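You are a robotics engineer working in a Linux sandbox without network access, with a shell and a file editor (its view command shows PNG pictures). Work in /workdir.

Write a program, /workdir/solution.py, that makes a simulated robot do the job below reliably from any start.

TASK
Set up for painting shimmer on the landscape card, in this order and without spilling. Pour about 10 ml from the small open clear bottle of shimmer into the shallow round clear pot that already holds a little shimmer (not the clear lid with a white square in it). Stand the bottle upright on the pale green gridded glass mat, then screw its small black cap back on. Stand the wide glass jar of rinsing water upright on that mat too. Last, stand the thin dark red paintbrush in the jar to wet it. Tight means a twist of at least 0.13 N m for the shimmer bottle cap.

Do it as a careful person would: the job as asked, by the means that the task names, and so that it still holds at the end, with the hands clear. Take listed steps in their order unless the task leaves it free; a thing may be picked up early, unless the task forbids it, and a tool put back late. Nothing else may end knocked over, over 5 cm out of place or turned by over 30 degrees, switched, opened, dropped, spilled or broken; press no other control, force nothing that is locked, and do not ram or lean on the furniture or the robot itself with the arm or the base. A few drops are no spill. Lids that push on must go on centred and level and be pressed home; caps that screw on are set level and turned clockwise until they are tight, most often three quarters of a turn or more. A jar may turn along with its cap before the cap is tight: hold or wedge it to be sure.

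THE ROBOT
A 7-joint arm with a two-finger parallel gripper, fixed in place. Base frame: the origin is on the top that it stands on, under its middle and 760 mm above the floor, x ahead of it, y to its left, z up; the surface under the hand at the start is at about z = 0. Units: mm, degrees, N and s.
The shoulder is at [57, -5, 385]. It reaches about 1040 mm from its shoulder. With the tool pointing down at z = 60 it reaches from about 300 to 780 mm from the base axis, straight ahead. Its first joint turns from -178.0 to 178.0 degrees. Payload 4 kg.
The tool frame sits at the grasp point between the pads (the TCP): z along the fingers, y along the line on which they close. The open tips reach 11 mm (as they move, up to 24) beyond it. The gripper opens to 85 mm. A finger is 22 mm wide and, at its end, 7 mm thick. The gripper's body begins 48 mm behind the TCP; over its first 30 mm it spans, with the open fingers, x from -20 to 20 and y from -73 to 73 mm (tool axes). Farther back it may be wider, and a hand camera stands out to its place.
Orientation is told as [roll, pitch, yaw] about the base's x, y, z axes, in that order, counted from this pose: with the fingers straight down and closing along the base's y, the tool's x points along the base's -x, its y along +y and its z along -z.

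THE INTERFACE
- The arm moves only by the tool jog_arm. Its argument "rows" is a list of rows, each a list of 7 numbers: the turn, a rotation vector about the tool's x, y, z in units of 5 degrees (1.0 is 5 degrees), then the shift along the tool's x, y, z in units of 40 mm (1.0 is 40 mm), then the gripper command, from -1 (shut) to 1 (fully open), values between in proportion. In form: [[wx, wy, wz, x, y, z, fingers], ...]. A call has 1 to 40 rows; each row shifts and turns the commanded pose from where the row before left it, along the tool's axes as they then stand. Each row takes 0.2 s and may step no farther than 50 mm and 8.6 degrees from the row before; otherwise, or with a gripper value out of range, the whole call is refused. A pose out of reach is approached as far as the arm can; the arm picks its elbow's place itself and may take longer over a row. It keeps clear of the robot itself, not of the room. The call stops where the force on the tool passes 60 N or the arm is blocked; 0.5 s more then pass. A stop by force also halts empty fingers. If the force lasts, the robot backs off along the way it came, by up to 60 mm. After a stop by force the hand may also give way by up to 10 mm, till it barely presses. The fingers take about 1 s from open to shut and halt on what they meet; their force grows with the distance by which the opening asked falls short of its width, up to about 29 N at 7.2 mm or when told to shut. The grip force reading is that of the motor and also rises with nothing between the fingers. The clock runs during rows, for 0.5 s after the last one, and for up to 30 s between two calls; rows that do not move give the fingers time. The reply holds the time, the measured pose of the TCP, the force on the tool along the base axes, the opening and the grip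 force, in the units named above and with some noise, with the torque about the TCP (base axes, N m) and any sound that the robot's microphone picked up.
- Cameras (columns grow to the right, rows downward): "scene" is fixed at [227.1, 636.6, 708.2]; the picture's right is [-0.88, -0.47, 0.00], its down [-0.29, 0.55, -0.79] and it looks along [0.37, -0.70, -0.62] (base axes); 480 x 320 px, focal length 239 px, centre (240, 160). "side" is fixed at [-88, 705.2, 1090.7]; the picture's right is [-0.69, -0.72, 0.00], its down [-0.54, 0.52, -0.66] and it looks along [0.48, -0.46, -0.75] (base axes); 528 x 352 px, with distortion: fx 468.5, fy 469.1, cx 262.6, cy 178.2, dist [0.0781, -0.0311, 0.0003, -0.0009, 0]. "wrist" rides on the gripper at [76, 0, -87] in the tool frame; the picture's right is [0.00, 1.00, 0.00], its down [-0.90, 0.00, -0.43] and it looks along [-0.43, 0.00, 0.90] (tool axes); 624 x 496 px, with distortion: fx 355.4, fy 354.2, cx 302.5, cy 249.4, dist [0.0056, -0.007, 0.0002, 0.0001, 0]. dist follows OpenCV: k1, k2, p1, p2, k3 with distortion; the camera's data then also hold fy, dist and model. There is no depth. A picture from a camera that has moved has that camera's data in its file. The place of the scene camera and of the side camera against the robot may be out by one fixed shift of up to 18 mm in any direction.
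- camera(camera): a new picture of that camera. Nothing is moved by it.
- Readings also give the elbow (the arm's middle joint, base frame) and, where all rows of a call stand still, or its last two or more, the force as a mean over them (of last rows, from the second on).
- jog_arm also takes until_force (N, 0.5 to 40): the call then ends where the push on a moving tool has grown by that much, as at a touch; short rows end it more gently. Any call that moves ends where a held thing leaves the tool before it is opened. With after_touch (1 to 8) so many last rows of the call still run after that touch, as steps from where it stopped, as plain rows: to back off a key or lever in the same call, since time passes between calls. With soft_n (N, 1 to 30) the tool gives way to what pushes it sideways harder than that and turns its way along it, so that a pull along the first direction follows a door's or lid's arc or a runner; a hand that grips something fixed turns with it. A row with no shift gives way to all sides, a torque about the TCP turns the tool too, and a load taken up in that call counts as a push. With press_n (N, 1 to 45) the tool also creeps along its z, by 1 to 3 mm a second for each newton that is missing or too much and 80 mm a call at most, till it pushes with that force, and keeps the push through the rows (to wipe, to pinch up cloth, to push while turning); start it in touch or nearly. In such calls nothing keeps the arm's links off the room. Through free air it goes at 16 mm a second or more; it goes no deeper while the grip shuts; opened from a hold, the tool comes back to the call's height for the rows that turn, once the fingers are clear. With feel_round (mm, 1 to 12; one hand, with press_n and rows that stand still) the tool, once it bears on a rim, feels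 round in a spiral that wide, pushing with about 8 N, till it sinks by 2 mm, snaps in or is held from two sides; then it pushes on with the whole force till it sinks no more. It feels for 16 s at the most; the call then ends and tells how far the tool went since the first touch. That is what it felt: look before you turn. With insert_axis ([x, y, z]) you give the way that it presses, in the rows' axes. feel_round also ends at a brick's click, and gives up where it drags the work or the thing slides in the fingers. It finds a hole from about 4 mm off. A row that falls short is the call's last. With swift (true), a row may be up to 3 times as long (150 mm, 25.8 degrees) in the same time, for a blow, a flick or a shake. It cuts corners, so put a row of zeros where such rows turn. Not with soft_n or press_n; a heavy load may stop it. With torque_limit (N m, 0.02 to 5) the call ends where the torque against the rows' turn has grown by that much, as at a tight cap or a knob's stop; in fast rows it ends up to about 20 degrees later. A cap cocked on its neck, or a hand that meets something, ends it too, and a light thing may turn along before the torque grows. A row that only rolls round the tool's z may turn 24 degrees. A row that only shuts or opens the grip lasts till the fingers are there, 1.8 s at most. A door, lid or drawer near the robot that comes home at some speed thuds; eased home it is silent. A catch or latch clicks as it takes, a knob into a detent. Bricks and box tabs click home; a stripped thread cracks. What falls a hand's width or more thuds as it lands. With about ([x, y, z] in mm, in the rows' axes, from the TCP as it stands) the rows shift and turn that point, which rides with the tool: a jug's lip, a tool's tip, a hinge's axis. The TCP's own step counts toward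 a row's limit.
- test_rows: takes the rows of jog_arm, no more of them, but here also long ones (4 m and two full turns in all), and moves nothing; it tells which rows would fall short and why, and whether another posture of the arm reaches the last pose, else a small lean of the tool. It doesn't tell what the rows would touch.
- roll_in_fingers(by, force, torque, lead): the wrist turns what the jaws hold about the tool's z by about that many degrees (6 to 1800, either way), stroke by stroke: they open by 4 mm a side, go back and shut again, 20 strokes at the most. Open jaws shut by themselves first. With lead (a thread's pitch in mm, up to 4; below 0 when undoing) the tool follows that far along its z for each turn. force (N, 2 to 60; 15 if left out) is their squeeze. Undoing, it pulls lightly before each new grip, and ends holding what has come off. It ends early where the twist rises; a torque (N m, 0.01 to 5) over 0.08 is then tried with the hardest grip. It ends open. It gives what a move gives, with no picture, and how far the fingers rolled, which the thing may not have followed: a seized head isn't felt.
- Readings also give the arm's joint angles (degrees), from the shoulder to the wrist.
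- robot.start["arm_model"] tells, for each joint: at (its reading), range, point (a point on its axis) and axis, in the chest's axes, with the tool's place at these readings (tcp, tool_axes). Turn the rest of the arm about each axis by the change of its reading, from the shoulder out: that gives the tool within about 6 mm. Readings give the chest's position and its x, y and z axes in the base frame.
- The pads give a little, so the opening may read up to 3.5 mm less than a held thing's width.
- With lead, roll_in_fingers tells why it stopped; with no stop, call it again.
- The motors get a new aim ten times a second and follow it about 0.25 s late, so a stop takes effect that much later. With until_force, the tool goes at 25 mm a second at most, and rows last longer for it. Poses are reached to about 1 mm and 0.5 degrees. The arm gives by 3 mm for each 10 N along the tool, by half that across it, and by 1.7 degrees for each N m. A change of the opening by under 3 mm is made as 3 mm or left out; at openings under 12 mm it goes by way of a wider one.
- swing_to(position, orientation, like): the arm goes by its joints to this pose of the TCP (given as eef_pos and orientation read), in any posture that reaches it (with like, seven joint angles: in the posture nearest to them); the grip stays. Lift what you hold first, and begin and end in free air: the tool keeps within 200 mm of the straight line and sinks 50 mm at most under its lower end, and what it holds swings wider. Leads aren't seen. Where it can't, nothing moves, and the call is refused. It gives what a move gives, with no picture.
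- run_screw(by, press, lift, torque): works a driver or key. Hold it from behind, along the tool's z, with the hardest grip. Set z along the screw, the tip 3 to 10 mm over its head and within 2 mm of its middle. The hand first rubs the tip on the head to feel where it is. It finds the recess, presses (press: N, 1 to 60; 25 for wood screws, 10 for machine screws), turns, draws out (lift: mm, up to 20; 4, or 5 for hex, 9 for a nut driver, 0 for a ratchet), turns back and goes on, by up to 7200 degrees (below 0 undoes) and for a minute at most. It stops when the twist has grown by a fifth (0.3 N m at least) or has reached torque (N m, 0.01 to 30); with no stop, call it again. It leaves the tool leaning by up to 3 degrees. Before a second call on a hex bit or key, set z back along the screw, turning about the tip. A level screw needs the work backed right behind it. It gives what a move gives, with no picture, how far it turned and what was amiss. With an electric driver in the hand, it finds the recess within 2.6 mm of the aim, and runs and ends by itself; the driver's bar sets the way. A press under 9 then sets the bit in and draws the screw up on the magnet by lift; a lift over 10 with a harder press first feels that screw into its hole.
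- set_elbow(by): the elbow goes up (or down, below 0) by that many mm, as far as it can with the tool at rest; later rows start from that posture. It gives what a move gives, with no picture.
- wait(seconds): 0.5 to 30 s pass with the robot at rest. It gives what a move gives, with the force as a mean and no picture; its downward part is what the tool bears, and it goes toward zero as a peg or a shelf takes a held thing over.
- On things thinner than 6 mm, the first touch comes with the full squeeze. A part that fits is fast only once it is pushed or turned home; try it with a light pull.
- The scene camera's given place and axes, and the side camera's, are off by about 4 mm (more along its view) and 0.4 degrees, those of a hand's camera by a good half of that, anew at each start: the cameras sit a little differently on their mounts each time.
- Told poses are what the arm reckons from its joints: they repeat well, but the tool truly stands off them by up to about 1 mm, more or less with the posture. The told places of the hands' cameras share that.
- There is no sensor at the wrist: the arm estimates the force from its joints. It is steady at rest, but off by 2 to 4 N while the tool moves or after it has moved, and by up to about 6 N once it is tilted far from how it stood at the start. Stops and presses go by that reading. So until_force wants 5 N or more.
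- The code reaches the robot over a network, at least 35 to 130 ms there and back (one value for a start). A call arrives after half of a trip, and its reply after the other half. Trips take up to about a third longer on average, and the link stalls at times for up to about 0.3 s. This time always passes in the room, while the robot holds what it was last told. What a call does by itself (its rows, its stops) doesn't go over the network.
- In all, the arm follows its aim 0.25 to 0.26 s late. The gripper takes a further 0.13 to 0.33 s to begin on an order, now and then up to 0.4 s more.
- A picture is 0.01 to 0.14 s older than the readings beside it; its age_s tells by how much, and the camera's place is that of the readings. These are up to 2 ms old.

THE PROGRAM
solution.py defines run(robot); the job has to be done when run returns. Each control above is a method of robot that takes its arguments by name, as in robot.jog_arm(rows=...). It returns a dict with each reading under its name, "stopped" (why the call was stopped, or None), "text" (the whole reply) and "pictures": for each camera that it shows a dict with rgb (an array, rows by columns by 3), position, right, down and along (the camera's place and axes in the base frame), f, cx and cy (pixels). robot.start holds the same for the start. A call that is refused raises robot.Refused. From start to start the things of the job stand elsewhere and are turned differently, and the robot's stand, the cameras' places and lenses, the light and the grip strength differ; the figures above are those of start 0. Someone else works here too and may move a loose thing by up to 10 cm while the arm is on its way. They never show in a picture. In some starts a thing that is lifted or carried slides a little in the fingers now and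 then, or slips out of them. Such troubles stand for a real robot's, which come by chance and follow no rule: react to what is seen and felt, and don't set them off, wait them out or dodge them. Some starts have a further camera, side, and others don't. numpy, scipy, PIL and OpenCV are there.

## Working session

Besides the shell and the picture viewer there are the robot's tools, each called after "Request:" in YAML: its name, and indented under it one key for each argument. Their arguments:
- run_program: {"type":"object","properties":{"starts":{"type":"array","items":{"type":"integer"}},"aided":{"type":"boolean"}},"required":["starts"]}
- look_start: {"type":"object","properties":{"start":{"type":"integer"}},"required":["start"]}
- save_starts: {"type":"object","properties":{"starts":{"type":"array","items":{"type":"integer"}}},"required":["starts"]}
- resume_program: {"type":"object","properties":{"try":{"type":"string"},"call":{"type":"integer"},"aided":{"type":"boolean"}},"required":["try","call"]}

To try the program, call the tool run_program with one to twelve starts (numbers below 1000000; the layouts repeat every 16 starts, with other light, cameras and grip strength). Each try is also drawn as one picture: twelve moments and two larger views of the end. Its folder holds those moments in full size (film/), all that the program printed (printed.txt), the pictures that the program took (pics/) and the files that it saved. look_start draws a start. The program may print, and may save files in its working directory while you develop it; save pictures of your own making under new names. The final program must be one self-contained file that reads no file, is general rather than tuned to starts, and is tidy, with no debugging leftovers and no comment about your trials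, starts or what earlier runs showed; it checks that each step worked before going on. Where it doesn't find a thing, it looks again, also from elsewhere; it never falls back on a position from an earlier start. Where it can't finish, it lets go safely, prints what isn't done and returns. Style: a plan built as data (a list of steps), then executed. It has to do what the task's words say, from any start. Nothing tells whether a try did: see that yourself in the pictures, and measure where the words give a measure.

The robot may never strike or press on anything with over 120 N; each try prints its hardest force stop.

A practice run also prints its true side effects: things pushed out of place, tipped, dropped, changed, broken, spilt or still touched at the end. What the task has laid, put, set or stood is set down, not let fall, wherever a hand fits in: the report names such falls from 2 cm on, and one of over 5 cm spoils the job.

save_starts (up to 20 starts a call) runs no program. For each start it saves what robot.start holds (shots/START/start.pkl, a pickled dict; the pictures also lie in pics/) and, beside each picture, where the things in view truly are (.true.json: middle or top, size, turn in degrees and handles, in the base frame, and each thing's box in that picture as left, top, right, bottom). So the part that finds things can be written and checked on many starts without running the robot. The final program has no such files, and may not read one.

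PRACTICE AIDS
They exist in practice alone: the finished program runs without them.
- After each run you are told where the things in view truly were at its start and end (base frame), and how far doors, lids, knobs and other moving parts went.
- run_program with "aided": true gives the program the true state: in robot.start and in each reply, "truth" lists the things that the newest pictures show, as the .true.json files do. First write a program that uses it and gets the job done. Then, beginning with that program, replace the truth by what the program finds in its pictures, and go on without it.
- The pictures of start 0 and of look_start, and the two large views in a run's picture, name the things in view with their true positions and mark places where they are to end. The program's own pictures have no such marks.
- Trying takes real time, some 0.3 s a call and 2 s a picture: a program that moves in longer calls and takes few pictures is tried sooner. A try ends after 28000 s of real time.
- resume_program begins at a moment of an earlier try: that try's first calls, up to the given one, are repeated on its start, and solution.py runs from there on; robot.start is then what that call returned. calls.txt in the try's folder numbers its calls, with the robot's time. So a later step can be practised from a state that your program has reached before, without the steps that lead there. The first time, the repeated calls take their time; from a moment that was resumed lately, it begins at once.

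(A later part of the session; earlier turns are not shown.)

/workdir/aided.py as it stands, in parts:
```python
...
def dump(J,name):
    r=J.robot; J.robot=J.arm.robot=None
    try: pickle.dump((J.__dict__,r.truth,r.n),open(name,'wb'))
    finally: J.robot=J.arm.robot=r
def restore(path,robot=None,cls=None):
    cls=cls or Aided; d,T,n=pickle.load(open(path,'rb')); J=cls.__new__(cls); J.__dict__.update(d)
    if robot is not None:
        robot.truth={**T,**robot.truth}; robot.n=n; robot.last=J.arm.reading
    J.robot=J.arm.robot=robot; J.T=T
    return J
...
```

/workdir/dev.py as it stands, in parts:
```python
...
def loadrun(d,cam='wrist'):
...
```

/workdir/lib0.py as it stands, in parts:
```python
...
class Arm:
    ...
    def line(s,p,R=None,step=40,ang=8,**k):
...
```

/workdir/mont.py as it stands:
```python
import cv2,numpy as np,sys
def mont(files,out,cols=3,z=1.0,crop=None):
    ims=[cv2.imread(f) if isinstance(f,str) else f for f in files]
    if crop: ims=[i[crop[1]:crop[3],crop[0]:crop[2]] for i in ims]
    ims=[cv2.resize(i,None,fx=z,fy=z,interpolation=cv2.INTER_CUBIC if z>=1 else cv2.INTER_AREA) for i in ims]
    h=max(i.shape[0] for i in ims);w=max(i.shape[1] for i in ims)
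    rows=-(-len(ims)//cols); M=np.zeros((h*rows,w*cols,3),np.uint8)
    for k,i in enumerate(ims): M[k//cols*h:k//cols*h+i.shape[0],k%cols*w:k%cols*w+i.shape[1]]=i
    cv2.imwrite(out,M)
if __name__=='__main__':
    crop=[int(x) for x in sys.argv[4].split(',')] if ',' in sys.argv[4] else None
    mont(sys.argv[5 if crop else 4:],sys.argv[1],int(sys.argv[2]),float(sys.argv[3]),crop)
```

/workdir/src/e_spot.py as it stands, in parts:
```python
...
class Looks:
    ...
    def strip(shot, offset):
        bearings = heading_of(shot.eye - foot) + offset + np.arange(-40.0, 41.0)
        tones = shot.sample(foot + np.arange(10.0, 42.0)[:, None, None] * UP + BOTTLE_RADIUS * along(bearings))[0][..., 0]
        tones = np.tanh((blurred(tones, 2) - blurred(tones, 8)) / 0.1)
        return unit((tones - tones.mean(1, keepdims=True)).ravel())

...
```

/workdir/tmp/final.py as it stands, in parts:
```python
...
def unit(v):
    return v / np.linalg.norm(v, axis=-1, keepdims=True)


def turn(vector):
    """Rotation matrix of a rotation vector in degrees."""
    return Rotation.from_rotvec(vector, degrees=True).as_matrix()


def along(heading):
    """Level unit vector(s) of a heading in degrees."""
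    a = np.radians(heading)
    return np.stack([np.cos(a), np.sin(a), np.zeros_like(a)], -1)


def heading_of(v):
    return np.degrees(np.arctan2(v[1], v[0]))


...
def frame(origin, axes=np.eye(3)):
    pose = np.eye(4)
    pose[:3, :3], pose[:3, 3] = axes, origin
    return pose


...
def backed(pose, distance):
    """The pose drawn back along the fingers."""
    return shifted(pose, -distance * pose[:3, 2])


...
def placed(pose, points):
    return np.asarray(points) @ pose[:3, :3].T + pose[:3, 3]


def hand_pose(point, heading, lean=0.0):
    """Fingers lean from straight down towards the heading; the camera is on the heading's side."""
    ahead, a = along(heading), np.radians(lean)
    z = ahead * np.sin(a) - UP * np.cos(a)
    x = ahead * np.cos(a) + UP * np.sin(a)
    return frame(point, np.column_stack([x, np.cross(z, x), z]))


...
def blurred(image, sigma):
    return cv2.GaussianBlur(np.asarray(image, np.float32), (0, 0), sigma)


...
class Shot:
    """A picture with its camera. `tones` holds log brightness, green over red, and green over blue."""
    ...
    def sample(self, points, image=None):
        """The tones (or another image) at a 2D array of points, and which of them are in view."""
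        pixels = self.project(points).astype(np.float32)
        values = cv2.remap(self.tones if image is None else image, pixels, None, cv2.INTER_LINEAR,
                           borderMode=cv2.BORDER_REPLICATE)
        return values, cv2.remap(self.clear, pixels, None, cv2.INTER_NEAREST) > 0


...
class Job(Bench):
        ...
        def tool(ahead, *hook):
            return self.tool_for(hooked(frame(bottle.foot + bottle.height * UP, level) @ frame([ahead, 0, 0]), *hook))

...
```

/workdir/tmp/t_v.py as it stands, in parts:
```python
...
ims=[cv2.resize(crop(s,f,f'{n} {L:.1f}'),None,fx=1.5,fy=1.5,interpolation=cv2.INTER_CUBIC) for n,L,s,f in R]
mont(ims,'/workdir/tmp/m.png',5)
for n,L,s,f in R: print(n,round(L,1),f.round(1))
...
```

Request:
resume_program:
  try: "runs/043_start200102"
  call: 111
  aided: true

```text
start 200102: the program ran to its end; ended at 232 s after 1 calls; force stops 0; side effects: shimmer bottle tipped; shimmer bottle is still touched; picture: runs/046_start200102/film.png
truly, at the start (base frame, mm): shimmer bottle middle [501.0, 650.0, 37.0], turned -39.0 degrees; clear shimmer pot middle [125.0, 370.0, 15.0], turned 118.0 degrees; glass craft mat middle [233.0, 340.0, 3.0], turned 0.0 degrees; rinsing jar middle [151.0, 718.0, 37.0], turned 82.0 degrees; fine red paintbrush middle [277.0, 243.0, 7.0], turned -22.0 degrees; cloud stencil pack middle [474.0, 322.0, 4.0], turned 9.0 degrees; red rubber stamp strip middle [494.0, 327.0, 2.0], turned -9.0 degrees; landscape card middle [288.0, 348.0, 7.0], turned -46.0 degrees; clear pot lid middle [483.0, 485.0, 5.0], turned -134.0 degrees; small glaze swatch middle [486.0, 484.0, 3.0], turned 28.0 degrees; navy card middle [670.0, 240.0, 0.0], turned 86.0 degrees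; shimmer bottle cap middle [350.0, 80.0, 7.0], turned 0.0 degrees; white mixing cup middle [265.0, 575.0, 20.0], turned 0.0 degrees
truly, at the end (base frame, mm): shimmer bottle middle [170.0, 363.0, 57.0], turned 49.0 degrees; clear shimmer pot middle [125.0, 370.0, 15.0], turned 118.0 degrees; glass craft mat middle [233.0, 340.0, 3.0], turned 0.0 degrees; rinsing jar middle [151.0, 718.0, 37.0], turned 82.0 degrees; fine red paintbrush middle [277.0, 243.0, 7.0], turned -22.0 degrees; landscape card middle [288.0, 348.0, 7.0], turned -46.0 degrees; ochre pastel lid middle [-27.0, 401.0, 12.0], turned 86.0 degrees; ochre pastel pan middle [-27.0, 401.0, 7.0], turned 86.0 degrees; white mixing cup middle [265.0, 575.0, 20.0], turned 0.0 degrees; peach pastel lid middle [-33.0, 492.0, 12.0], turned 103.0 degrees; peach pastel pan middle [-33.0, 492.0, 7.0], turned 103.0 degrees; empty cellophane sleeve middle [-99.0, 292.0, 1.0], its own corners [[-124.0, 219.0, 0.0], [-42.0, 239.0, 1.0], [-74.0, 365.0, 2.0], [-156.0, 345.0, 2.0]], 100% lying open; cloud stencil pack middle [474.0, 322.0, 4.0], turned 9.0 degrees; blue paintbrush middle [-20.0, 573.0, 9.0], turned 0.0 degrees; white brush tray middle [-20.0, 595.0, 7.0], turned 0.0 degrees; red rubber stamp strip middle [494.0, 327.0, 2.0], turned -9.0 degrees
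lean 5.0 [180.3 361.1  56.7] 35.7 25.0 [1.0, -0.3, -1.4]
   TRUTH shimmer bottle ([170.0, 363.0, 57.0], 49.0, 54, [14.0, 100.0], {})
```

Request:
resume_program:
  try: "runs/043_start200102"
  call: 103
  aided: true

```text
start 200102: the program ran to its end; ended at 222 s after 1 calls; force stops 0; side effects: shimmer bottle is still touched; picture: runs/047_start200102/film.png
truly, at the start (base frame, mm): shimmer bottle middle [501.0, 650.0, 37.0], turned -39.0 degrees; clear shimmer pot middle [125.0, 370.0, 15.0], turned 118.0 degrees; glass craft mat middle [233.0, 340.0, 3.0], turned 0.0 degrees; rinsing jar middle [151.0, 718.0, 37.0], turned 82.0 degrees; fine red paintbrush middle [277.0, 243.0, 7.0], turned -22.0 degrees; cloud stencil pack middle [474.0, 322.0, 4.0], turned 9.0 degrees; red rubber stamp strip middle [494.0, 327.0, 2.0], turned -9.0 degrees; landscape card middle [288.0, 348.0, 7.0], turned -46.0 degrees; clear pot lid middle [483.0, 485.0, 5.0], turned -134.0 degrees; small glaze swatch middle [486.0, 484.0, 3.0], turned 28.0 degrees; navy card middle [670.0, 240.0, 0.0], turned 86.0 degrees; shimmer bottle cap middle [350.0, 80.0, 7.0], turned 0.0 degrees; white mixing cup middle [265.0, 575.0, 20.0], turned 0.0 degrees
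truly, at the end (base frame, mm): shimmer bottle middle [187.0, 433.0, 42.0], turned 36.0 degrees; clear shimmer pot middle [125.0, 370.0, 15.0], turned 118.0 degrees; glass craft mat middle [233.0, 340.0, 3.0], turned 0.0 degrees; rinsing jar middle [151.0, 718.0, 37.0], turned 82.0 degrees; fine red paintbrush middle [277.0, 243.0, 7.0], turned -22.0 degrees; landscape card middle [288.0, 348.0, 7.0], turned -46.0 degrees; white mixing cup middle [265.0, 575.0, 20.0], turned 0.0 degrees; ochre pastel lid middle [-27.0, 401.0, 12.0], turned 86.0 degrees; ochre pastel pan middle [-27.0, 401.0, 7.0], turned 86.0 degrees; peach pastel lid middle [-33.0, 492.0, 12.0], turned 103.0 degrees; peach pastel pan middle [-33.0, 492.0, 7.0], turned 103.0 degrees; blue paintbrush middle [-20.0, 573.0, 9.0], turned 0.0 degrees; white brush tray middle [-20.0, 595.0, 7.0], turned 0.0 degrees; with love foam sticker middle [270.0, 695.0, 1.0], turned 3.0 degrees; yellow paintbrush middle [-20.0, 610.0, 8.0], turned 0.0 degrees; clear pot lid middle [483.0, 485.0, 5.0], turned -134.0 degrees
lean 55.1 [192.4 432.1  32.7] 36.0 25.6 [-0.8, 0.9, -2.4]
   TRUTH shimmer bottle ([187.0, 433.0, 42.0], 36.0, 0, [5.0, 79.0], {})
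```

Request:
resume_program:
  try: "runs/043_start200102"
  call: 108
  aided: true

```text
start 200102: the program ran to its end; ended at 228 s after 1 calls; force stops 0; side effects: shimmer bottle is still touched; picture: runs/048_start200102/film.png
truly, at the start (base frame, mm): shimmer bottle middle [501.0, 650.0, 37.0], turned -39.0 degrees; clear shimmer pot middle [125.0, 370.0, 15.0], turned 118.0 degrees; glass craft mat middle [233.0, 340.0, 3.0], turned 0.0 degrees; rinsing jar middle [151.0, 718.0, 37.0], turned 82.0 degrees; fine red paintbrush middle [277.0, 243.0, 7.0], turned -22.0 degrees; cloud stencil pack middle [474.0, 322.0, 4.0], turned 9.0 degrees; red rubber stamp strip middle [494.0, 327.0, 2.0], turned -9.0 degrees; landscape card middle [288.0, 348.0, 7.0], turned -46.0 degrees; clear pot lid middle [483.0, 485.0, 5.0], turned -134.0 degrees; small glaze swatch middle [486.0, 484.0, 3.0], turned 28.0 degrees; navy card middle [670.0, 240.0, 0.0], turned 86.0 degrees; shimmer bottle cap middle [350.0, 80.0, 7.0], turned 0.0 degrees; white mixing cup middle [265.0, 575.0, 20.0], turned 0.0 degrees
truly, at the end (base frame, mm): shimmer bottle middle [209.0, 356.0, 69.0], turned 33.0 degrees; clear shimmer pot middle [125.0, 370.0, 15.0], turned 118.0 degrees; glass craft mat middle [233.0, 340.0, 3.0], turned 0.0 degrees; rinsing jar middle [151.0, 718.0, 37.0], turned 82.0 degrees; fine red paintbrush middle [277.0, 243.0, 7.0], turned -22.0 degrees; landscape card middle [288.0, 348.0, 7.0], turned -46.0 degrees; white mixing cup middle [265.0, 575.0, 20.0], turned 0.0 degrees; ochre pastel lid middle [-27.0, 401.0, 12.0], turned 86.0 degrees; ochre pastel pan middle [-27.0, 401.0, 7.0], turned 86.0 degrees; cloud stencil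 pack middle [474.0, 322.0, 4.0], turned 9.0 degrees; peach pastel lid middle [-33.0, 492.0, 12.0], turned 103.0 degrees; peach pastel pan middle [-33.0, 492.0, 7.0], turned 103.0 degrees; red rubber stamp strip middle [494.0, 327.0, 2.0], turned -9.0 degrees; clear pot lid middle [483.0, 485.0, 5.0], turned -134.0 degrees; small glaze swatch middle [486.0, 484.0, 3.0], turned 28.0 degrees; shimmer bottle cap middle [350.0, 80.0, 7.0], turned 0.0 degrees
lean 54.9 [213.9 355.   59.6] 36.0 25.3 [-0.5, 0.0, -2.1]
   TRUTH shimmer bottle ([209.0, 356.0, 69.0], 33.0, 0, [32.0, 106.0], {})
```

```bash
cd /workdir && ls runs/04[4-8]_start200102/pics/*wrist.png && python - <<'EOF'
import cv2,numpy as np,json,glob
from mont import mont
ims=[]
for f in ['runs/043_start200102/pics/124_wrist.png','runs/043_start200102/pics/133_wrist.png']+[sorted(glob.glob(f'runs/{r}_start200102/pics/*wrist.png'))[-1] for r in ('046','045','044')]:
    i=cv2.imread(f)
    i=cv2.resize(i[170:440,190:420],None,fx=1.8,fy=1.8,interpolation=cv2.INTER_CUBIC); i=(255*(i/255.)**.75).astype(np.uint8)
    for y in range(0,i.shape[0],50): cv2.line(i,(0,y),(25,y),(0,255,255))
    cv2.putText(i,f[5:8]+' '+f[-13:-10],(34,14),0,.5,(0,255,255)); ims.append(i)
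mont(ims,'tmp/m.png',3)
EOF
```

```text
runs/044_start200102/pics/138_wrist.png
runs/044_start200102/pics/140_wrist.png
runs/044_start200102/pics/142_wrist.png
runs/044_start200102/pics/144_wrist.png
runs/044_start200102/pics/147_wrist.png
runs/045_start200102/pics/136_wrist.png
runs/046_start200102/pics/134_wrist.png
runs/047_start200102/pics/125_wrist.png
runs/048_start200102/pics/132_wrist.png
```

View /workdir/tmp/m.png

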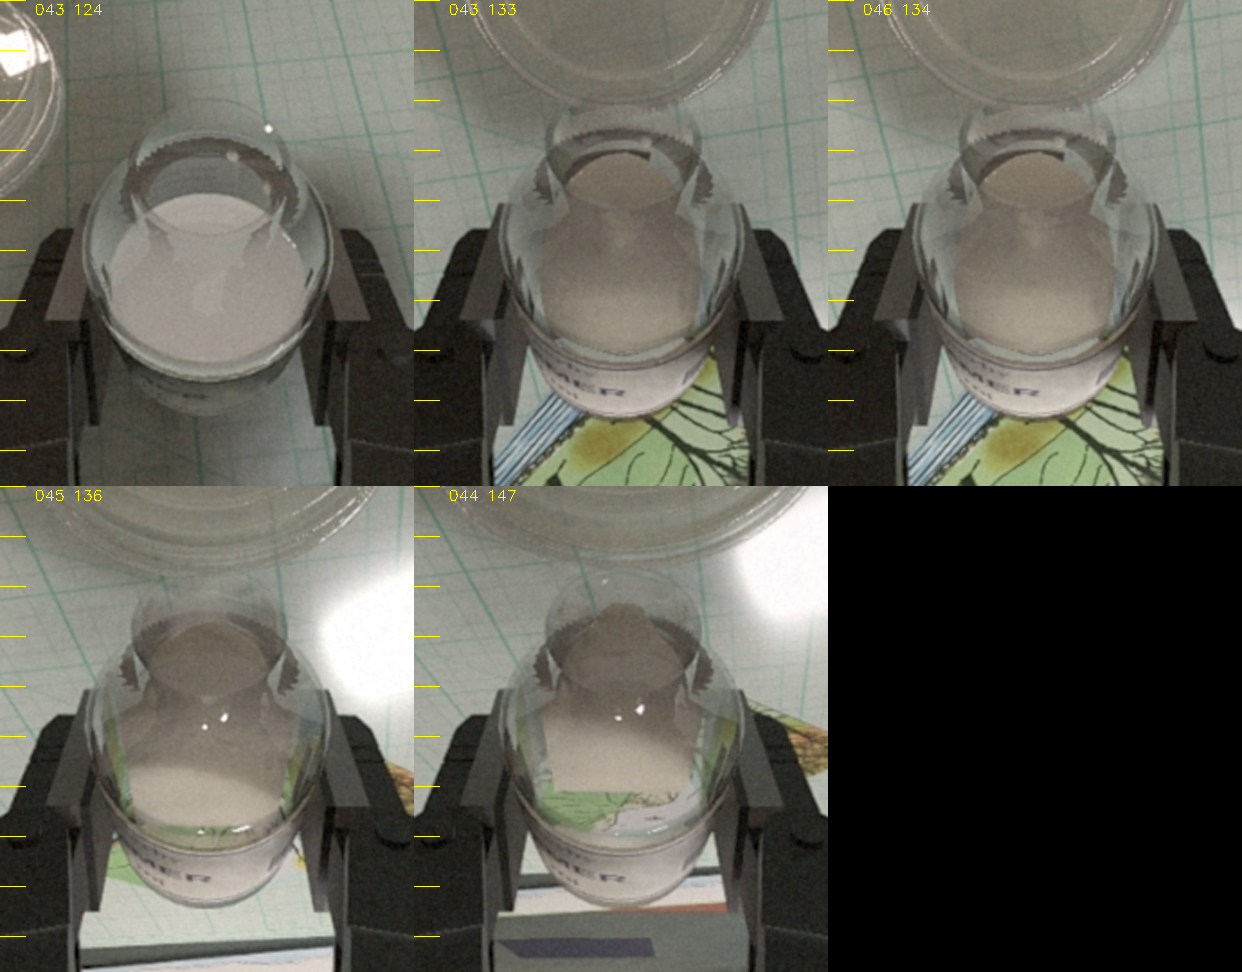

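```bash
cd /workdir && cat t_slides.py; cat t_neck.py | head -50; grep -n "LABEL_LINE\|^BOTTLE_RADIUS\|^BORE" src/*.py | head; grep -h "HELD shimmer bottle" runs/0[234]*/log.txt | python -c "
import sys,re,numpy as np
n=0
for l in sys.stdin:
    m=re.search(r'\[(.*)\] (\S+) (\S+)',l); v=np.array(m.group(1).split(),float); n+=1
    if np.linalg.norm(v)>3.5 or abs(float(m.group(2))-float(m.group(3)))>1: print(l.strip())
print(n)"; sed -n 212,243p src/e_spot.py
```

```text
import glob,re,sys
import numpy as np
rows=[]
for f in sorted(glob.glob('runs/0*_start*/log.txt')):
    if int(f.split('/')[1][:3])<int(sys.argv[1]): continue
    held=None; out=[]
    for l in open(f):
        m=re.match(r'#(\d+) (\w+) (.*?) t ([\d.]+) \[([^\]]*)\] \[([^\]]*)\].*gap ([\d.]+) ([\d.]+)',l)
        if m:
            p=np.array(eval(m[5])); gap=float(m[7]); F=float(m[8])
            kind='J' if 66<gap<71.5 else 'B' if 33<gap<38.5 else None
            if held is None and kind and F>10: held=(kind,p,float(m[4]),F); last=p
            elif held and F<3:
                out.append(f"{held[0]}{last[2]-held[1][2]:+.0f}"); held=None
            last=p
        h=re.match(r'  HELD (.*?) \[([^\]]*)\] (\d+) (\d+)',l)
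        if h:
            v=np.array(h[2].split(),float)
            if np.linalg.norm(v)>3.5 and (not out or out[-1][:4]!=('('+h[1].split()[-1])[:4]): out.append(f"({h[1].split()[-1]} {v} {int(h[3])-int(h[4])})")
    print(f.split('/')[1],' '.join(out))
from aided import *
np.set_printoptions(precision=2,suppress=True,linewidth=200)
import pickle
D=[]
for d in sorted(glob.glob('runs/029_start*')+glob.glob('runs/03[0-9]_start*')):
    if not os.path.exists(d+'/state_survey.pkl'): continue
    J=restore(d+'/state_survey.pkl'); L=[x for x in loadrun(d) if x['tag'] in('pour:pour','pour:check_grip')]
    for x in L:
        sh=Shot(x['pic'],x['pose'],36.5); sh.camera=sh.told@J.mount; t=x['T'].get('shimmer bottle')
        if t is None: continue
        if x['tag']=='pour:pour':
            ref=sh; h=heading_of(x['pose'][:3,2]); grasp=np.linalg.inv(x['pose'])@frame(np.array(t['centre'])-37*UP,turn(h*UP)); grasp[1,3]=0; k=0
        else:
            k+=1; P=x['pose']@grasp; true=(np.array(t['centre'])-placed(P,[0,0,37]))@P[:3,:3]
            D.append((d[5:],x['n'],k,ref,sh,grasp,true))
pickle.dump(D,open('tmp/neck.pkl','wb'))
for d,n,k,ref,sh,grasp,true in D:
    r=neck_moved(ref,sh,grasp,1); s,a,b=DEBUG[-1]
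    if b>a-0.03 or np.linalg.norm(true)>2.5: print(d,n,k,true.round(1),r,s,round(float(a),2),round(float(b),2))
print(len(D))
src/e_spot.py:128:BOTTLE_RADIUS, BOTTLE_HEIGHT, BORE, LABEL_LINE = 18.5, 74.0, 17.2, 40.5
src/e_spot.py:184:        label = wall(-BOTTLE_RADIUS, LABEL_LINE + offsets)[..., 0]
HELD shimmer bottle [ 1.2 -3.4 -0.1] 0 0
HELD shimmer bottle [-4.5  0.3  5. ] 0 0
HELD shimmer bottle [-4.   0.2 -3.6] 3 0
HELD shimmer bottle [-6.4  0.1 -6.1] 2 0
HELD shimmer bottle [-8.4  0.4  6.5] 1 0
HELD shimmer bottle [-8.4  0.4  6.5] 1 0
HELD shimmer bottle [-10.9   0.3   8.2] 1 0
HELD shimmer bottle [-10.9   0.3   8.2] 1 0
HELD shimmer bottle [-3.4  0.2  1.4] 50 50
HELD shimmer bottle [-3.5 -0.6 -1.9] 1 0
HELD shimmer bottle [-3.5 -0.6 -1.9] 1 0
HELD shimmer bottle [-11.3  -0.1   8. ] 1 0
HELD shimmer bottle [-11.3  -0.1   8. ] 1 0
332


def cap_slide(shot, pose):
    """By how much the held cap seems to lie beyond this pose along its x, going by its dark lower edge."""
    slides = np.arange(-9.0, 9.0, 0.1)
    points, normals = contour([(12.6, 0.8, 0, 60, 1)], placed(np.linalg.inv(pose), shot.eye))
    inner, outer = (shot.sample(placed(pose, points + slides[:, None, None] * [1, 0, 0] + side * normals),
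                                blurred(shot.tones[..., 0], 1.0))[0] for side in (-0.4, 0.4))
    return slides[np.minimum(outer - inner, 1.0).mean(1).argmax()]


def label_turn(before, after, foot):
    """By how many degrees the bottle's label has followed the camera clockwise between two pictures."""
    def strip(shot, offset):
        bearings = heading_of(shot.eye - foot) + offset + np.arange(-40.0, 41.0)
        tones = shot.sample(foot + np.arange(10.0, 42.0)[:, None, None] * UP + BOTTLE_RADIUS * along(bearings))[0][..., 0]
        tones = np.tanh((blurred(tones, 2) - blurred(tones, 8)) / 0.1)
        return unit((tones - tones.mean(1, keepdims=True)).ravel())

    swing = wrap(heading_of(before.eye - foot) - heading_of(after.eye - foot))
    return max(np.arange(-6.0, swing + 6), key=lambda t: strip(before, (t - swing) / 2) @ strip(after, (swing - t) / 2))


def leans_in_jar(shots, desk, foot):
    """Whether all pictures show the red handle leaning out over the rim of the jar at this foot."""
    headings, leans = map(np.ravel, np.meshgrid(np.arange(0.0, 360.0, 3.0), np.radians(np.arange(24.0, 46.0, 2.0))))
    ways = along(headings) * np.sin(leans)[:, None] + UP * np.cos(leans)[:, None]
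    lines = (foot + 29 * along(headings) + 75 * UP)[:, None] + np.arange(0.0, 70.0, 2.0)[:, None] * ways[:, None]
    red = [shot.sample(lines, cv2.erode(blurred(shot.tones[..., 1], 1.0), disc(3)))[0] < desk.desk_tone[1] - 0.3
           for shot in shots]
    DEBUG.append(np.mean(red, 2).min(0).max())
    return np.mean(red, 2).min(0).max() > 0.7
```

```bash
cd /workdir && cat > t_gap.py <<'EOF'
import glob,re,sys
import numpy as np
R=[]
for f in sorted(glob.glob('runs/0*_start*/log.txt')):
    if int(f.split('/')[1][:3])<20: continue
    held=None
    for l in open(f):
        m=re.match(r'#(\d+) (\w+) (.*?) t ([\d.]+) \[([^\]]*)\] \[([^\]]*)\].*gap ([\d.]+) ([\d.]+)',l)
        if m:
            p=np.array(eval(m[5])); gap=float(m[7]); F=float(m[8])
            if held is None and 33<gap<38.5 and F>10: held=dict(f=f.split('/')[1],z=p[2],F=F,gaps=[],h=[])
            if held and F<3: held['dz']=last[2]-held['z']; R.append(held); held=None
            if held: held['gaps'].append(gap)
            last=p
        h=re.match(r'  HELD shimmer bottle \[([^\]]*)\] (\d+) (\d+)',l)
        if h and held: held['h'].append((len(held['gaps']),round(float(np.linalg.norm(np.array(h[1].split(),float))),1),int(h[2])-int(h[3])))
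n=0
for r in R:
    g=np.array(r['gaps']); odd=np.ptp(g)>0.15 or any(a>3 or abs(b)>0 for _,a,b in r['h']) or not 2<r['dz']<7
    if odd: print(r['f'],r['F'],'dz',round(r['dz'],1),g[0],(10*(g-g[0])).round().astype(int).tolist(),r['h'])
    else: n+=1
print(n,'plain of',len(R))
EOF
python t_gap.py | cut -c1-210
```

```text
021_start10 23.1 dz 4.6 35.6 [0, 0, 0, 0, 0, 0, 0, 0, 0, 0, 0, 0, 0] [(1, 3.6, 0), (3, 2.0, 0), (4, 2.6, 0), (5, 1.9, 0), (8, 0.6, -1), (9, 0.5, -1), (10, 1.9, 1)]
021_start12 39.6 dz 5.9 36.5 [0, 0, -5, -5, -5, -5, -5, -5, -5, -5, -5, -5, -10] [(1, 0.6, 0), (3, 0.4, 0), (4, 0.5, 0), (5, 0.6, 0), (8, 0.8, 0), (9, 1.0, -1), (10, 0.9, 0)]
021_start13 37.9 dz 4.9 35.5 [0, 0, 0, 0, 0, 0, 0, 0, 0, 0, 0, 0, 0] [(1, 0.3, 0), (3, 0.9, 0), (4, 0.8, 0), (5, 1.4, 0), (8, 1.1, -1), (9, 1.1, 0), (10, 0.8, 0)]
021_start15 35.9 dz 4.5 36.0 [0, 0, 0, 0, 0, 0, 0, 0, 0, 0, 0, 0, 0] [(1, 1.0, 0), (3, 0.5, 0), (4, 1.9, 0), (5, 1.8, 0), (8, 1.6, 1), (9, 1.7, 1), (10, 1.4, 0)]
021_start7 30.1 dz 12.1 36.3 [0, 0, 0, 0, 0, 0, 0, 0, 0, 0, 0, 0, 0] [(1, 0.5, 0), (3, 6.7, 0), (4, 1.0, 0), (5, 0.8, 0), (8, 1.4, 0), (9, 1.1, 0), (10, 0.6, 0)]
021_start8 28.4 dz 5.1 36.1 [0, 0, 0, 0, 0, 0, 0, -4, -4, -4, -4, -4, -4] [(1, 0.5, 0), (3, 0.3, 0), (4, 0.7, 0), (5, 0.9, 0), (8, 0.6, 0), (9, 0.6, 0), (10, 0.3, 0)]
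025_start0 28.0 dz -0.2 36.5 [0, 0, 0, 0, 0, 0, 0, 0, 0, 0, 0] [(4, 0.9, 0)]
025_start1 24.7 dz 0.2 36.4 [0, 0, -3, -3, -3, -3, -3, -3] [(4, 0.6, 0)]
025_start1 24.9 dz 1.7 36.1 [0, 0, -8, -8, -8, -8, -8, -8] [(4, 5.4, 3)]
025_start1 24.7 dz 0.0 35.6 [0, 0, 0, 0, 0, 0, 0, 0] [(4, 0.5, 0)]
025_start1 24.9 dz -0.3 35.6 [0, 0, 0, 0, 0, 0, 0, 0] [(4, 0.9, 0)]
025_start1 24.9 dz 4.3 35.6 [0, 0, 0, 0, 0, 0, -3, -3] [(4, 0.7, 0)]
025_start10 22.8 dz 4.5 36.4 [0, 0, 0, 0, 0, 0, 0, 0, 0, 0, 0, 0] [(5, 2.6, 1)]
025_start11 27.8 dz 25.9 36.4 [0, -4, -8, -8, -8, -8, -8] []
025_start11 27.6 dz 0.0 35.6 [0, 0, 0, 0, 0, 0, 0, 0, 0, 0, 0] [(4, 0.5, 0)]
025_start12 39.4 dz 0.3 36.5 [0, -5, -5, -5, -5, -5, -5, -5, -5, -5, -5] [(4, 1.4, 0)]
025_start14 29.6 dz 4.3 36.0 [0, 0, 0, 0, 0, 0, 0, 0, 0, 0, 0] [(4, 1.0, 1)]
025_start7 29.9 dz 7.0 35.5 [0, 0, -4, -4, -4, -4, -4, -4, -4, -4, -4] [(4, 8.8, 2)]
025_start7 29.8 dz -0.1 36.3 [0, 0, 0, 0, 0, 0, 0, 0, 0, 0, 0] [(4, 0.6, 0)]
026_start7 30.4 dz 7.1 35.5 [0, 0, -4, -4] []
029_start0 29.1 dz 0.2 36.5 [0, 0, 0, 0, 0, 0, 0, 0, 0, 0, 0, 0, 0, 0, 0, 0, 0, 0, 0] [(1, 0.2, 0), (4, 0.5, 0), (8, 0.9, 0), (11, 0.8, 0), (11, 0.8, 0), (12, 1.0, 0)]
029_start12 38.4 dz 10.6 36.5 [0, 0, -5, -5, -5, -5, -5, -5, -5] [(1, 0.2, 0), (4, 10.6, 1), (4, 10.6, 1)]
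029_start12 38.2 dz 41.3 36.0 [0, 0, -8, -8, -8, -8, -8, -8] [(1, 0.6, 0)]
029_start2 43.5 dz 13.9 36.1 [0, 0, -5, -5, -5, -5, -5, -5, -5] [(1, 0.9, 0), (4, 13.6, 1), (4, 13.6, 1)]
029_start2 43.8 dz 4.8 36.3 [0, 0, -2, -2, -7, -7, -7, -7, -7, -7, -7, -7] [(1, 0.8, 0), (4, 1.7, 0), (4, 1.7, 0), (5, 1.6, 0)]
029_start9 38.8 dz 5.2 36.4 [0, 0, 0, 0, 0, -8, -8, -8, -8, -8, -8, -8] [(1, 0.4, 0), (4, 0.2, 0), (4, 0.2, 0), (5, 0.6, 0)]
029_start9 38.7 dz 0.1 36.4 [0, 0, 0, 0, 0, 0, 0, 0, 0, 0, 0, 0] [(1, 0.6, 0), (4, 0.7, 0), (4, 1.3, 0), (5, 0.6, 0)]
029_start9 38.8 dz -0.1 36.4 [0, 0, 0, 0, 0, 0, 0, 0, 0, 0, 0, 0] [(1, 0.9, 0), (4, 0.7, 0), (4, 0.7, 0), (5, 1.8, 0)]
030_start1 24.8 dz 5.4 36.4 [0, 0, -3, -3, -3, -3, -3, -3, -8, -8, -8, -8] [(1, 1.2, 0), (4, 1.5, 0), (4, 1.5, 0), (5, 1.5, 0)]
030_start10 22.8 dz 4.8 36.4 [0, 0, 0, 0, 0, 0, 0, 0, 0, 0, 0, 0, 0] [(1, 2.9, 0), (5, 2.5, 1), (5, 1.8, 1), (6, 2.1, 0)]
030_start11 28.0 dz 5.4 36.8 [0, 0, -4, -4, -4, -8, -8, -8, -8, -8, -8] [(1, 0.7, 0), (4, 0.5, 1), (4, 0.5, 1), (5, 0.8, 1)]
030_start11 27.4 dz 0.4 36.0 [0, 0, 0, 0, 0, 0, -4, -4, -4, -4, -4, -4] [(1, 1.0, 0), (4, 0.9, 0), (4, 0.9, 0), (5, 0.7, 0)]
030_start12 39.2 dz 5.0 36.5 [0, 0, -10, -10, -10, -10, -10, -10, -10, -10] [(1, 0.5, 0), (5, 1.2, 1)]
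030_start12 40.0 dz -0.1 36.8 [0, 0, 0, 0, 0, 0, 0, 0, 0, 0, 0, 0] [(1, 1.6, 0), (4, 1.6, 0), (4, 1.6, 0), (5, 1.6, 0)]
030_start15 34.7 dz 4.2 36.4 [0, 0, -4, -4, -4, -4, -4, -4, -4, -4, -4, -4] [(1, 2.1, 0), (4, 1.7, 0), (4, 1.7, 0), (5, 0.9, 0)]
030_start2 44.0 dz 7.9 36.8 [0, 0, 0, 0, 0, 0, 0, 0, -5, -5, -5, -5] [(1, 0.8, 0), (4, 2.7, 0), (4, 2.7, 0), (5, 3.7, 0)]
030_start6 42.3 dz 5.0 36.7 [0, 0, 0, 0, 0, 0, 0, 0, 0, 0, -3, -3] [(1, 0.5, 0), (5, 0.3, 0), (5, 0.3, 0), (6, 0.2, 0)]
030_start6 44.9 dz 0.3 36.4 [0, 0, 0, 0, 0, 0, 0, 0, 0, 0, 0, 0] [(1, 1.6, 0), (4, 2.3, 0), (4, 2.3, 0), (5, 2.0, 0)]
032_start116 40.4 dz 7.7 36.4 [0, -7, -7, -7, -7, -7, -7, -7, -7, -7] [(1, 1.2, 0), (5, 4.0, 1), (5, 4.0, 1)]
032_start116 40.7 dz 0.0 36.7 [0, 0, 0, 0, 0, 0, 0, 0, -7, -7, -7, -7] [(1, 1.0, 0), (4, 0.7, 0), (4, 0.7, 0), (5, 0.5, 0)]
032_start123 27.9 dz 5.0 36.7 [0, 0, 0, 0, -3, -3, -3, -3, -3, -3, -3, -3] [(1, 0.6, 0), (4, 1.2, 0), (4, 1.2, 0), (5, 1.3, 1)]
032_start124 42.7 dz -0.1 36.3 [0, 0, 0, 0, 0, 0, 0, 0, 0, 0, 0, 0] [(1, 0.4, 0), (4, 0.7, 0), (4, 0.7, 0), (5, 0.9, 0)]
034_start3202 27.4 dz 5.3 36.7 [0, 0, -3, -3, -7, -7, -7, -7, -7, -7, -7, -7] [(1, 1.0, 0), (4, 2.1, 0), (4, 2.1, 0), (5, 1.5, 0)]
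034_start48008 32.5 dz 5.1 36.7 [0, 0, 0, 0, 0, 0, 0, 0, -3, -3, -3, -3] [(1, 0.5, 0), (4, 0.8, 0), (4, 0.8, 0), (5, 0.2, 0)]
034_start48008 32.0 dz 0.2 36.7 [0, 0, 0, 0, -3, -3, -3, -3, -3, -3, -3, -3] [(1, 0.5, 0), (4, 0.3, 0), (4, 0.3, 0), (5, 0.3, 0)]
034_start4803 43.1 dz -0.1 36.0 [0, 0, 0, 0, 0, 0, 0, 0, 0, 0, 0, 0] [(1, 0.2, 0), (4, 0.3, 0), (4, 0.3, 0), (5, 0.6, 0)]
034_start80010 40.2 dz 4.9 36.4 [0, 0, 0, 0, 0, 0, 0, 0, 0, -8, -8, -8, -8] [(1, 1.9, 0), (5, 1.9, 0), (5, 1.9, 0), (6, 1.4, 0)]
034_start80010 39.4 dz -0.2 35.6 [0, 0, 0, 0, 0, 0, 0, 0, 0, 0, 0, 0, 0, 0, 0] [(1, 1.7, 0), (4, 1.7, 0), (7, 1.3, 0), (10, 1.6, 0)]
034_start80010 39.6 dz -0.1 35.6 [0, 0, 0, 0, 0, 0, 0, 0, 0, 0, 0, 0, 0] [(1, 1.1, 0), (5, 1.0, 1), (5, 1.0, 1), (6, 1.3, 0)]
034_start8005 30.8 dz 19.1 35.5 [0, 0, 0, 0, 0, 0, 0, 0, 0, 0] [(1, 1.0, 0), (5, 13.8, 1), (5, 13.8, 1)]
034_start8005 30.2 dz -0.2 35.9 [0, 0, 0, 0, 0, 0, 0, 0, 0, 0, 0, 0] [(1, 1.0, 0), (4, 0.5, 0), (4, 0.5, 0), (5, 0.9, 0)]
46 plain of 97
```

```bash
cd /workdir && cat > t_neck2.py <<'EOF'
from aided import *
import json,re
D=[]
def mk(pic,pose): 
    s=Shot(pic,pose,36.5); return s
for d in sorted(glob.glob('runs/029_start*')+glob.glob('runs/03[0-9]_start*')+glob.glob('runs/041_start*')):
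    if not os.path.exists(d+'/state_survey.pkl'): continue
    J=restore(d+'/state_survey.pkl'); L=[x for x in loadrun(d) if x['tag'] in('pour:pour','pour:check_grip')]
    for x in L:
        sh=mk(x['pic'],x['pose']); sh.camera=sh.told@J.mount; t=x['T'].get('shimmer bottle')
        if t is None: continue
        if x['tag']=='pour:pour':
            ref=sh; h=heading_of(x['pose'][:3,2]); grasp=np.linalg.inv(x['pose'])@frame(np.array(t['centre'])-37*UP,turn(h*UP)); grasp[1,3]=0; k=0
        else:
            k+=1; P=x['pose']@grasp; true=(np.array(t['centre'])-placed(P,[0,0,37]))@P[:3,:3]
            D.append((d[5:],x['n'],k,ref,sh,grasp,np.r_[true,t['tilt']-np.degrees(np.arccos(min(1,P[2,2])))]))
C=np.linalg.inv(ref.tool)@ref.told
def load(f):
    p=json.load(open(f[:-3]+'json')); p['rgb']=cv2.imread(f)[...,::-1].copy()
    return mk(p,Shot(p).told@np.linalg.inv(C))
def grasp_of(ref):
    z=ref.tool[:3,2]; lean=np.degrees(np.arccos(-z[2])); return np.linalg.inv(backed(hand_pose(25*UP,0,lean),5))
for d in sorted(glob.glob('runs/035_start*')+glob.glob('runs/043_start*')):
    calls=[l.split()[-1] for l in open(d+'/calls.txt')]; cams=[i for i,c in enumerate(calls) if c=='camera']
    F=sorted(glob.glob(d+'/pics/*_wrist.png'),key=lambda f:int(os.path.basename(f).split('_')[0])); F=F[len(F)-len(cams):]
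    for j,i in enumerate(cams[:-2]):
        if cams[j+1]==i+1:
            ref=load(F[j-1]); g=grasp_of(ref)
            D.append((d[5:],i+2,1,ref,load(F[j+1]),g,np.full(4,np.nan)))
            if cams[j+2]==i+3: D.append((d[5:],i+4,2,ref,load(F[j+2]),g,np.full(4,np.nan)))
ref=load('runs/043_start200102/pics/124_wrist.png')
for r in('046','045','044'):
    D.append((r+'_replay',0,3,ref,load(sorted(glob.glob(f'runs/{r}_start200102/pics/*wrist.png'))[-1]),grasp_of(ref),np.array([2,0,-1,4.5])))
for x in D:
    for s in x[3:5]: s.rgb=None
pickle.dump(D,open('tmp/neck.pkl','wb')); print(len(D))
EOF
python t_neck2.py && cat > t_neck3.py <<'EOF'
from dev import *
np.set_printoptions(precision=1,suppress=True,linewidth=200)
D=pickle.load(open('tmp/neck.pkl','rb'))
slides = np.stack(np.meshgrid(np.arange(-8.0, 8.1, 0.25), 0.0, np.arange(-20.0, 8.1)), -1).reshape(-1, 3)
def ring(before,after,grasp,r0,r1,z,a0,a1):
    pts=np.arange(r0,r1,0.15)[:,None,None]*along(np.linspace(a0,a1,30))+z*UP
    def edges(shot,slides):
        points=placed(shot.tool@grasp,pts.reshape(-1,3)+slides[:,None])
        tones,_=shot.sample(points,blurred(shot.tones[...,0],0.8))
        steps=np.tanh(np.abs(np.gradient(tones.reshape(len(slides),*pts.shape[:2]),axis=1))/0.03)
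        return unit((steps-steps.mean(1,keepdims=True)).reshape(len(slides),-1)+1e-9)
    lk=edges(after,slides)@edges(before,np.zeros((1,3)))[0]
    sl=(np.abs(slides)<=[0.75,0,2.0]).all(1)
    return lk,sl
out=[]
for d,n,k,ref,sh,grasp,true in D:
    row=[]
    for R in((6.5,12,74,60,300),(15,21,48,110,250)):
        lk,sl=ring(ref,sh,grasp,*R); row.append((slides[lk.argmax()][[0,2]],lk[sl].max(),lk[~sl].max()))
    out.append(row)
    lean=np.degrees(np.arccos(-grasp[2,2]))
    if any(b>a-0.01 for _,a,b in row) or np.linalg.norm(true[:3])>2.5: print(d,n,k,round(lean),true,*[f'{s} {a:.2f} {b:.2f} |' for s,a,b in row])
for k in (1,2):
    print(k,[np.percentile([o[j][1] for o,x in zip(out,D) if x[2]==k],[5,25,50]).round(2).tolist() for j in (0,1)])
EOF
python t_neck3.py
```

```text
162
029_start12 55 1 55 [  0.4  -0.4 -10.6   0.8] [-0.2 -9. ] 0.25 0.54 | [  0.5 -12. ] 0.55 0.66 |
029_start13 61 2 45 [ 1.3  0.2  0.3 -0.3] [0.2 0. ] 0.73 0.57 | [0.8 0. ] 0.39 0.38 |
029_start2 59 1 55 [  0.3  -0.3 -13.6   0.9] [  0.2 -11. ] 0.24 0.48 | [  1. -14.] 0.57 0.72 |
029_start2 94 2 55 [-1.5  0.6 -0.5  0.2] [-0.8  0. ] 0.54 0.52 | [ 0.8 -8. ] 0.39 0.41 |
029_start3 59 2 55 [ 0.7 -0.1  0.6 -0. ] [0. 0.] 0.45 0.37 | [1. 1.] 0.35 0.37 |
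029_start4 63 2 55 [ 0.2 -0.   0.1 -0.1] [ 0.2 -1. ] 0.45 0.43 | [0.8 1. ] 0.47 0.47 |
029_start5 60 2 55 [-0.7  0.6 -0.8  0. ] [0. 0.] 0.43 0.36 | [  5.2 -20. ] 0.27 0.41 |
030_start1 60 2 55 [-0.3  0.3 -0.2  0.2] [ 0. -1.] 0.52 0.46 | [  3.2 -20. ] 0.50 0.51 |
030_start10 61 1 55 [-2.2  1.3 -1.1  0.8] [0.2 0. ] 0.55 0.45 | [0.2 1. ] 0.76 0.71 |
030_start11 61 2 45 [-1.2  0.3 -0.5  1. ] [-0.2 -4. ] 0.19 0.24 | [ 0.2 -1. ] 0.31 0.30 |
030_start14 57 1 45 [-0.3 -0.  -0.3 -0.2] [0. 0.] 0.69 0.49 | [ -2. -16.] 0.45 0.55 |
030_start14 59 2 45 [ 0.7 -0.4  0.5 -0.1] [ 1. -2.] 0.35 0.35 | [ -3.2 -20. ] 0.19 0.35 |
030_start15 59 1 63 [-1.6  0.5  0.6 -0.2] [-1.8  3. ] 0.20 0.23 | [0.2 0. ] 0.73 0.68 |
030_start15 61 2 63 [-0.6 -0.2  0.7 -0.2] [0.2 0. ] 0.47 0.46 | [0.8 0. ] 0.53 0.52 |
030_start2 59 1 55 [-1.1 -0.3 -2.6 -0.2] [-0.5 -2. ] 0.58 0.58 | [-0.2 -1. ] 0.75 0.71 |
030_start2 61 2 55 [-1.1 -0.2 -3.6  0.1] [-0.5 -2. ] 0.54 0.53 | [ 0.5 -8. ] 0.51 0.51 |
030_start6 66 2 45 [-0.1  0.1 -0.3 -0.1] [0. 0.] 0.36 0.30 | [ -0.8 -18. ] 0.33 0.39 |
032_start112 59 2 55 [-0.8  0.6 -0.2  0.1] [-0.2  0. ] 0.42 0.41 | [0. 0.] 0.58 0.53 |
032_start116 64 1 55 [-2.6  0.6 -1.8  1. ] [-2.2 -1. ] 0.40 0.60 | [-2.2 -1. ] 0.40 0.74 |
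032_start117 62 2 55 [-0.9  0.1 -1.1 -0.2] [0. 0.] 0.56 0.44 | [0. 0.] 0.56 0.55 |
032_start120 62 2 55 [ 1.1 -0.3  1.1 -0.1] [0.2 0. ] 0.43 0.35 | [0.5 0. ] 0.43 0.42 |
032_start123 60 2 45 [1.  0.4 1.  1.1] [ 0.5 -3. ] 0.32 0.36 | [ -0.8 -19. ] 0.34 0.37 |
034_start1600 59 2 55 [ 0.2 -0.2  0.6  0.1] [0.2 0. ] 0.44 0.34 | [0. 3.] 0.50 0.50 |
034_start160011 60 2 45 [-1.2 -0.3 -0.3 -0.1] [-0.5  8. ] 0.28 0.30 | [ -0.5 -18. ] 0.35 0.49 |
034_start16006 60 1 45 [ 0.4 -0.1 -0.3 -0.1] [0. 0.] 0.67 0.52 | [0.5 2. ] 0.58 0.57 |
034_start16006 62 2 45 [ 0.2  0.2  0.2 -0.3] [-0.5  1. ] 0.35 0.28 | [0.8 5. ] 0.28 0.29 |
034_start32007 61 2 45 [ 0.2 -0.3 -0.5 -0. ] [0. 0.] 0.57 0.38 | [1. 8.] 0.46 0.48 |
034_start8005 60 1 55 [  1.    0.1 -13.8   0.8] [  1.5 -13. ] 0.29 0.53 | [  1.5 -14. ] 0.52 0.69 |
035_start11010 61 2 55 [nan nan nan nan] [ 1.5 -4. ] 0.40 0.53 | [-0.5 -1. ] 0.57 0.54 |
035_start15012 62 2 55 [nan nan nan nan] [0. 0.] 0.55 0.45 | [ 0.8 -6. ] 0.59 0.60 |
035_start21015 61 2 45 [nan nan nan nan] [0. 0.] 0.57 0.46 | [3.8 2. ] 0.28 0.32 |
035_start4030 60 2 45 [nan nan nan nan] [0. 0.] 0.73 0.59 | [1.2 1. ] 0.53 0.55 |
035_start5039 64 2 55 [nan nan nan nan] [-0.5  0. ] 0.43 0.42 | [  5.8 -19. ] 0.43 0.45 |
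035_start9009 60 2 55 [nan nan nan nan] [0. 0.] 0.52 0.37 | [ 1.2 -2. ] 0.56 0.58 |
043_start200085 62 2 55 [nan nan nan nan] [0. 0.] 0.63 0.46 | [ 0.5 -4. ] 0.49 0.49 |
043_start200102 62 2 45 [nan nan nan nan] [0.8 8. ] 0.20 0.21 | [1.5 1. ] 0.22 0.28 |
043_start200102 112 2 55 [nan nan nan nan] [ 3.2 -1. ] 0.17 0.32 | [ 2.5 -2. ] 0.22 0.25 |
043_start200119 62 2 45 [nan nan nan nan] [ 0.5 -1. ] 0.36 0.33 | [  3. -20.] 0.23 0.28 |
043_start200170 89 1 55 [nan nan nan nan] [  7.2 -20. ] 0.22 0.30 | [ -6.2 -15. ] 0.21 0.51 |
043_start200187 60 2 45 [nan nan nan nan] [0. 0.] 0.35 0.32 | [  7.8 -20. ] 0.07 0.24 |
046_replay 0 3 55 [ 2.   0.  -1.   4.5] [ 3.2 -1. ] 0.15 0.32 | [ 1.2 -1. ] 0.24 0.25 |
045_replay 0 3 55 [ 2.   0.  -1.   4.5] [2. 0.] 0.19 0.31 | [ -2.2 -20. ] 0.24 0.32 |
044_replay 0 3 55 [ 2.   0.  -1.   4.5] [ 3. -1.] 0.16 0.29 | [1. 0.] 0.24 0.24 |
1 [[0.3, 0.51, 0.57], [0.47, 0.62, 0.72]]
2 [[0.31, 0.43, 0.52], [0.23, 0.4, 0.53]]
```

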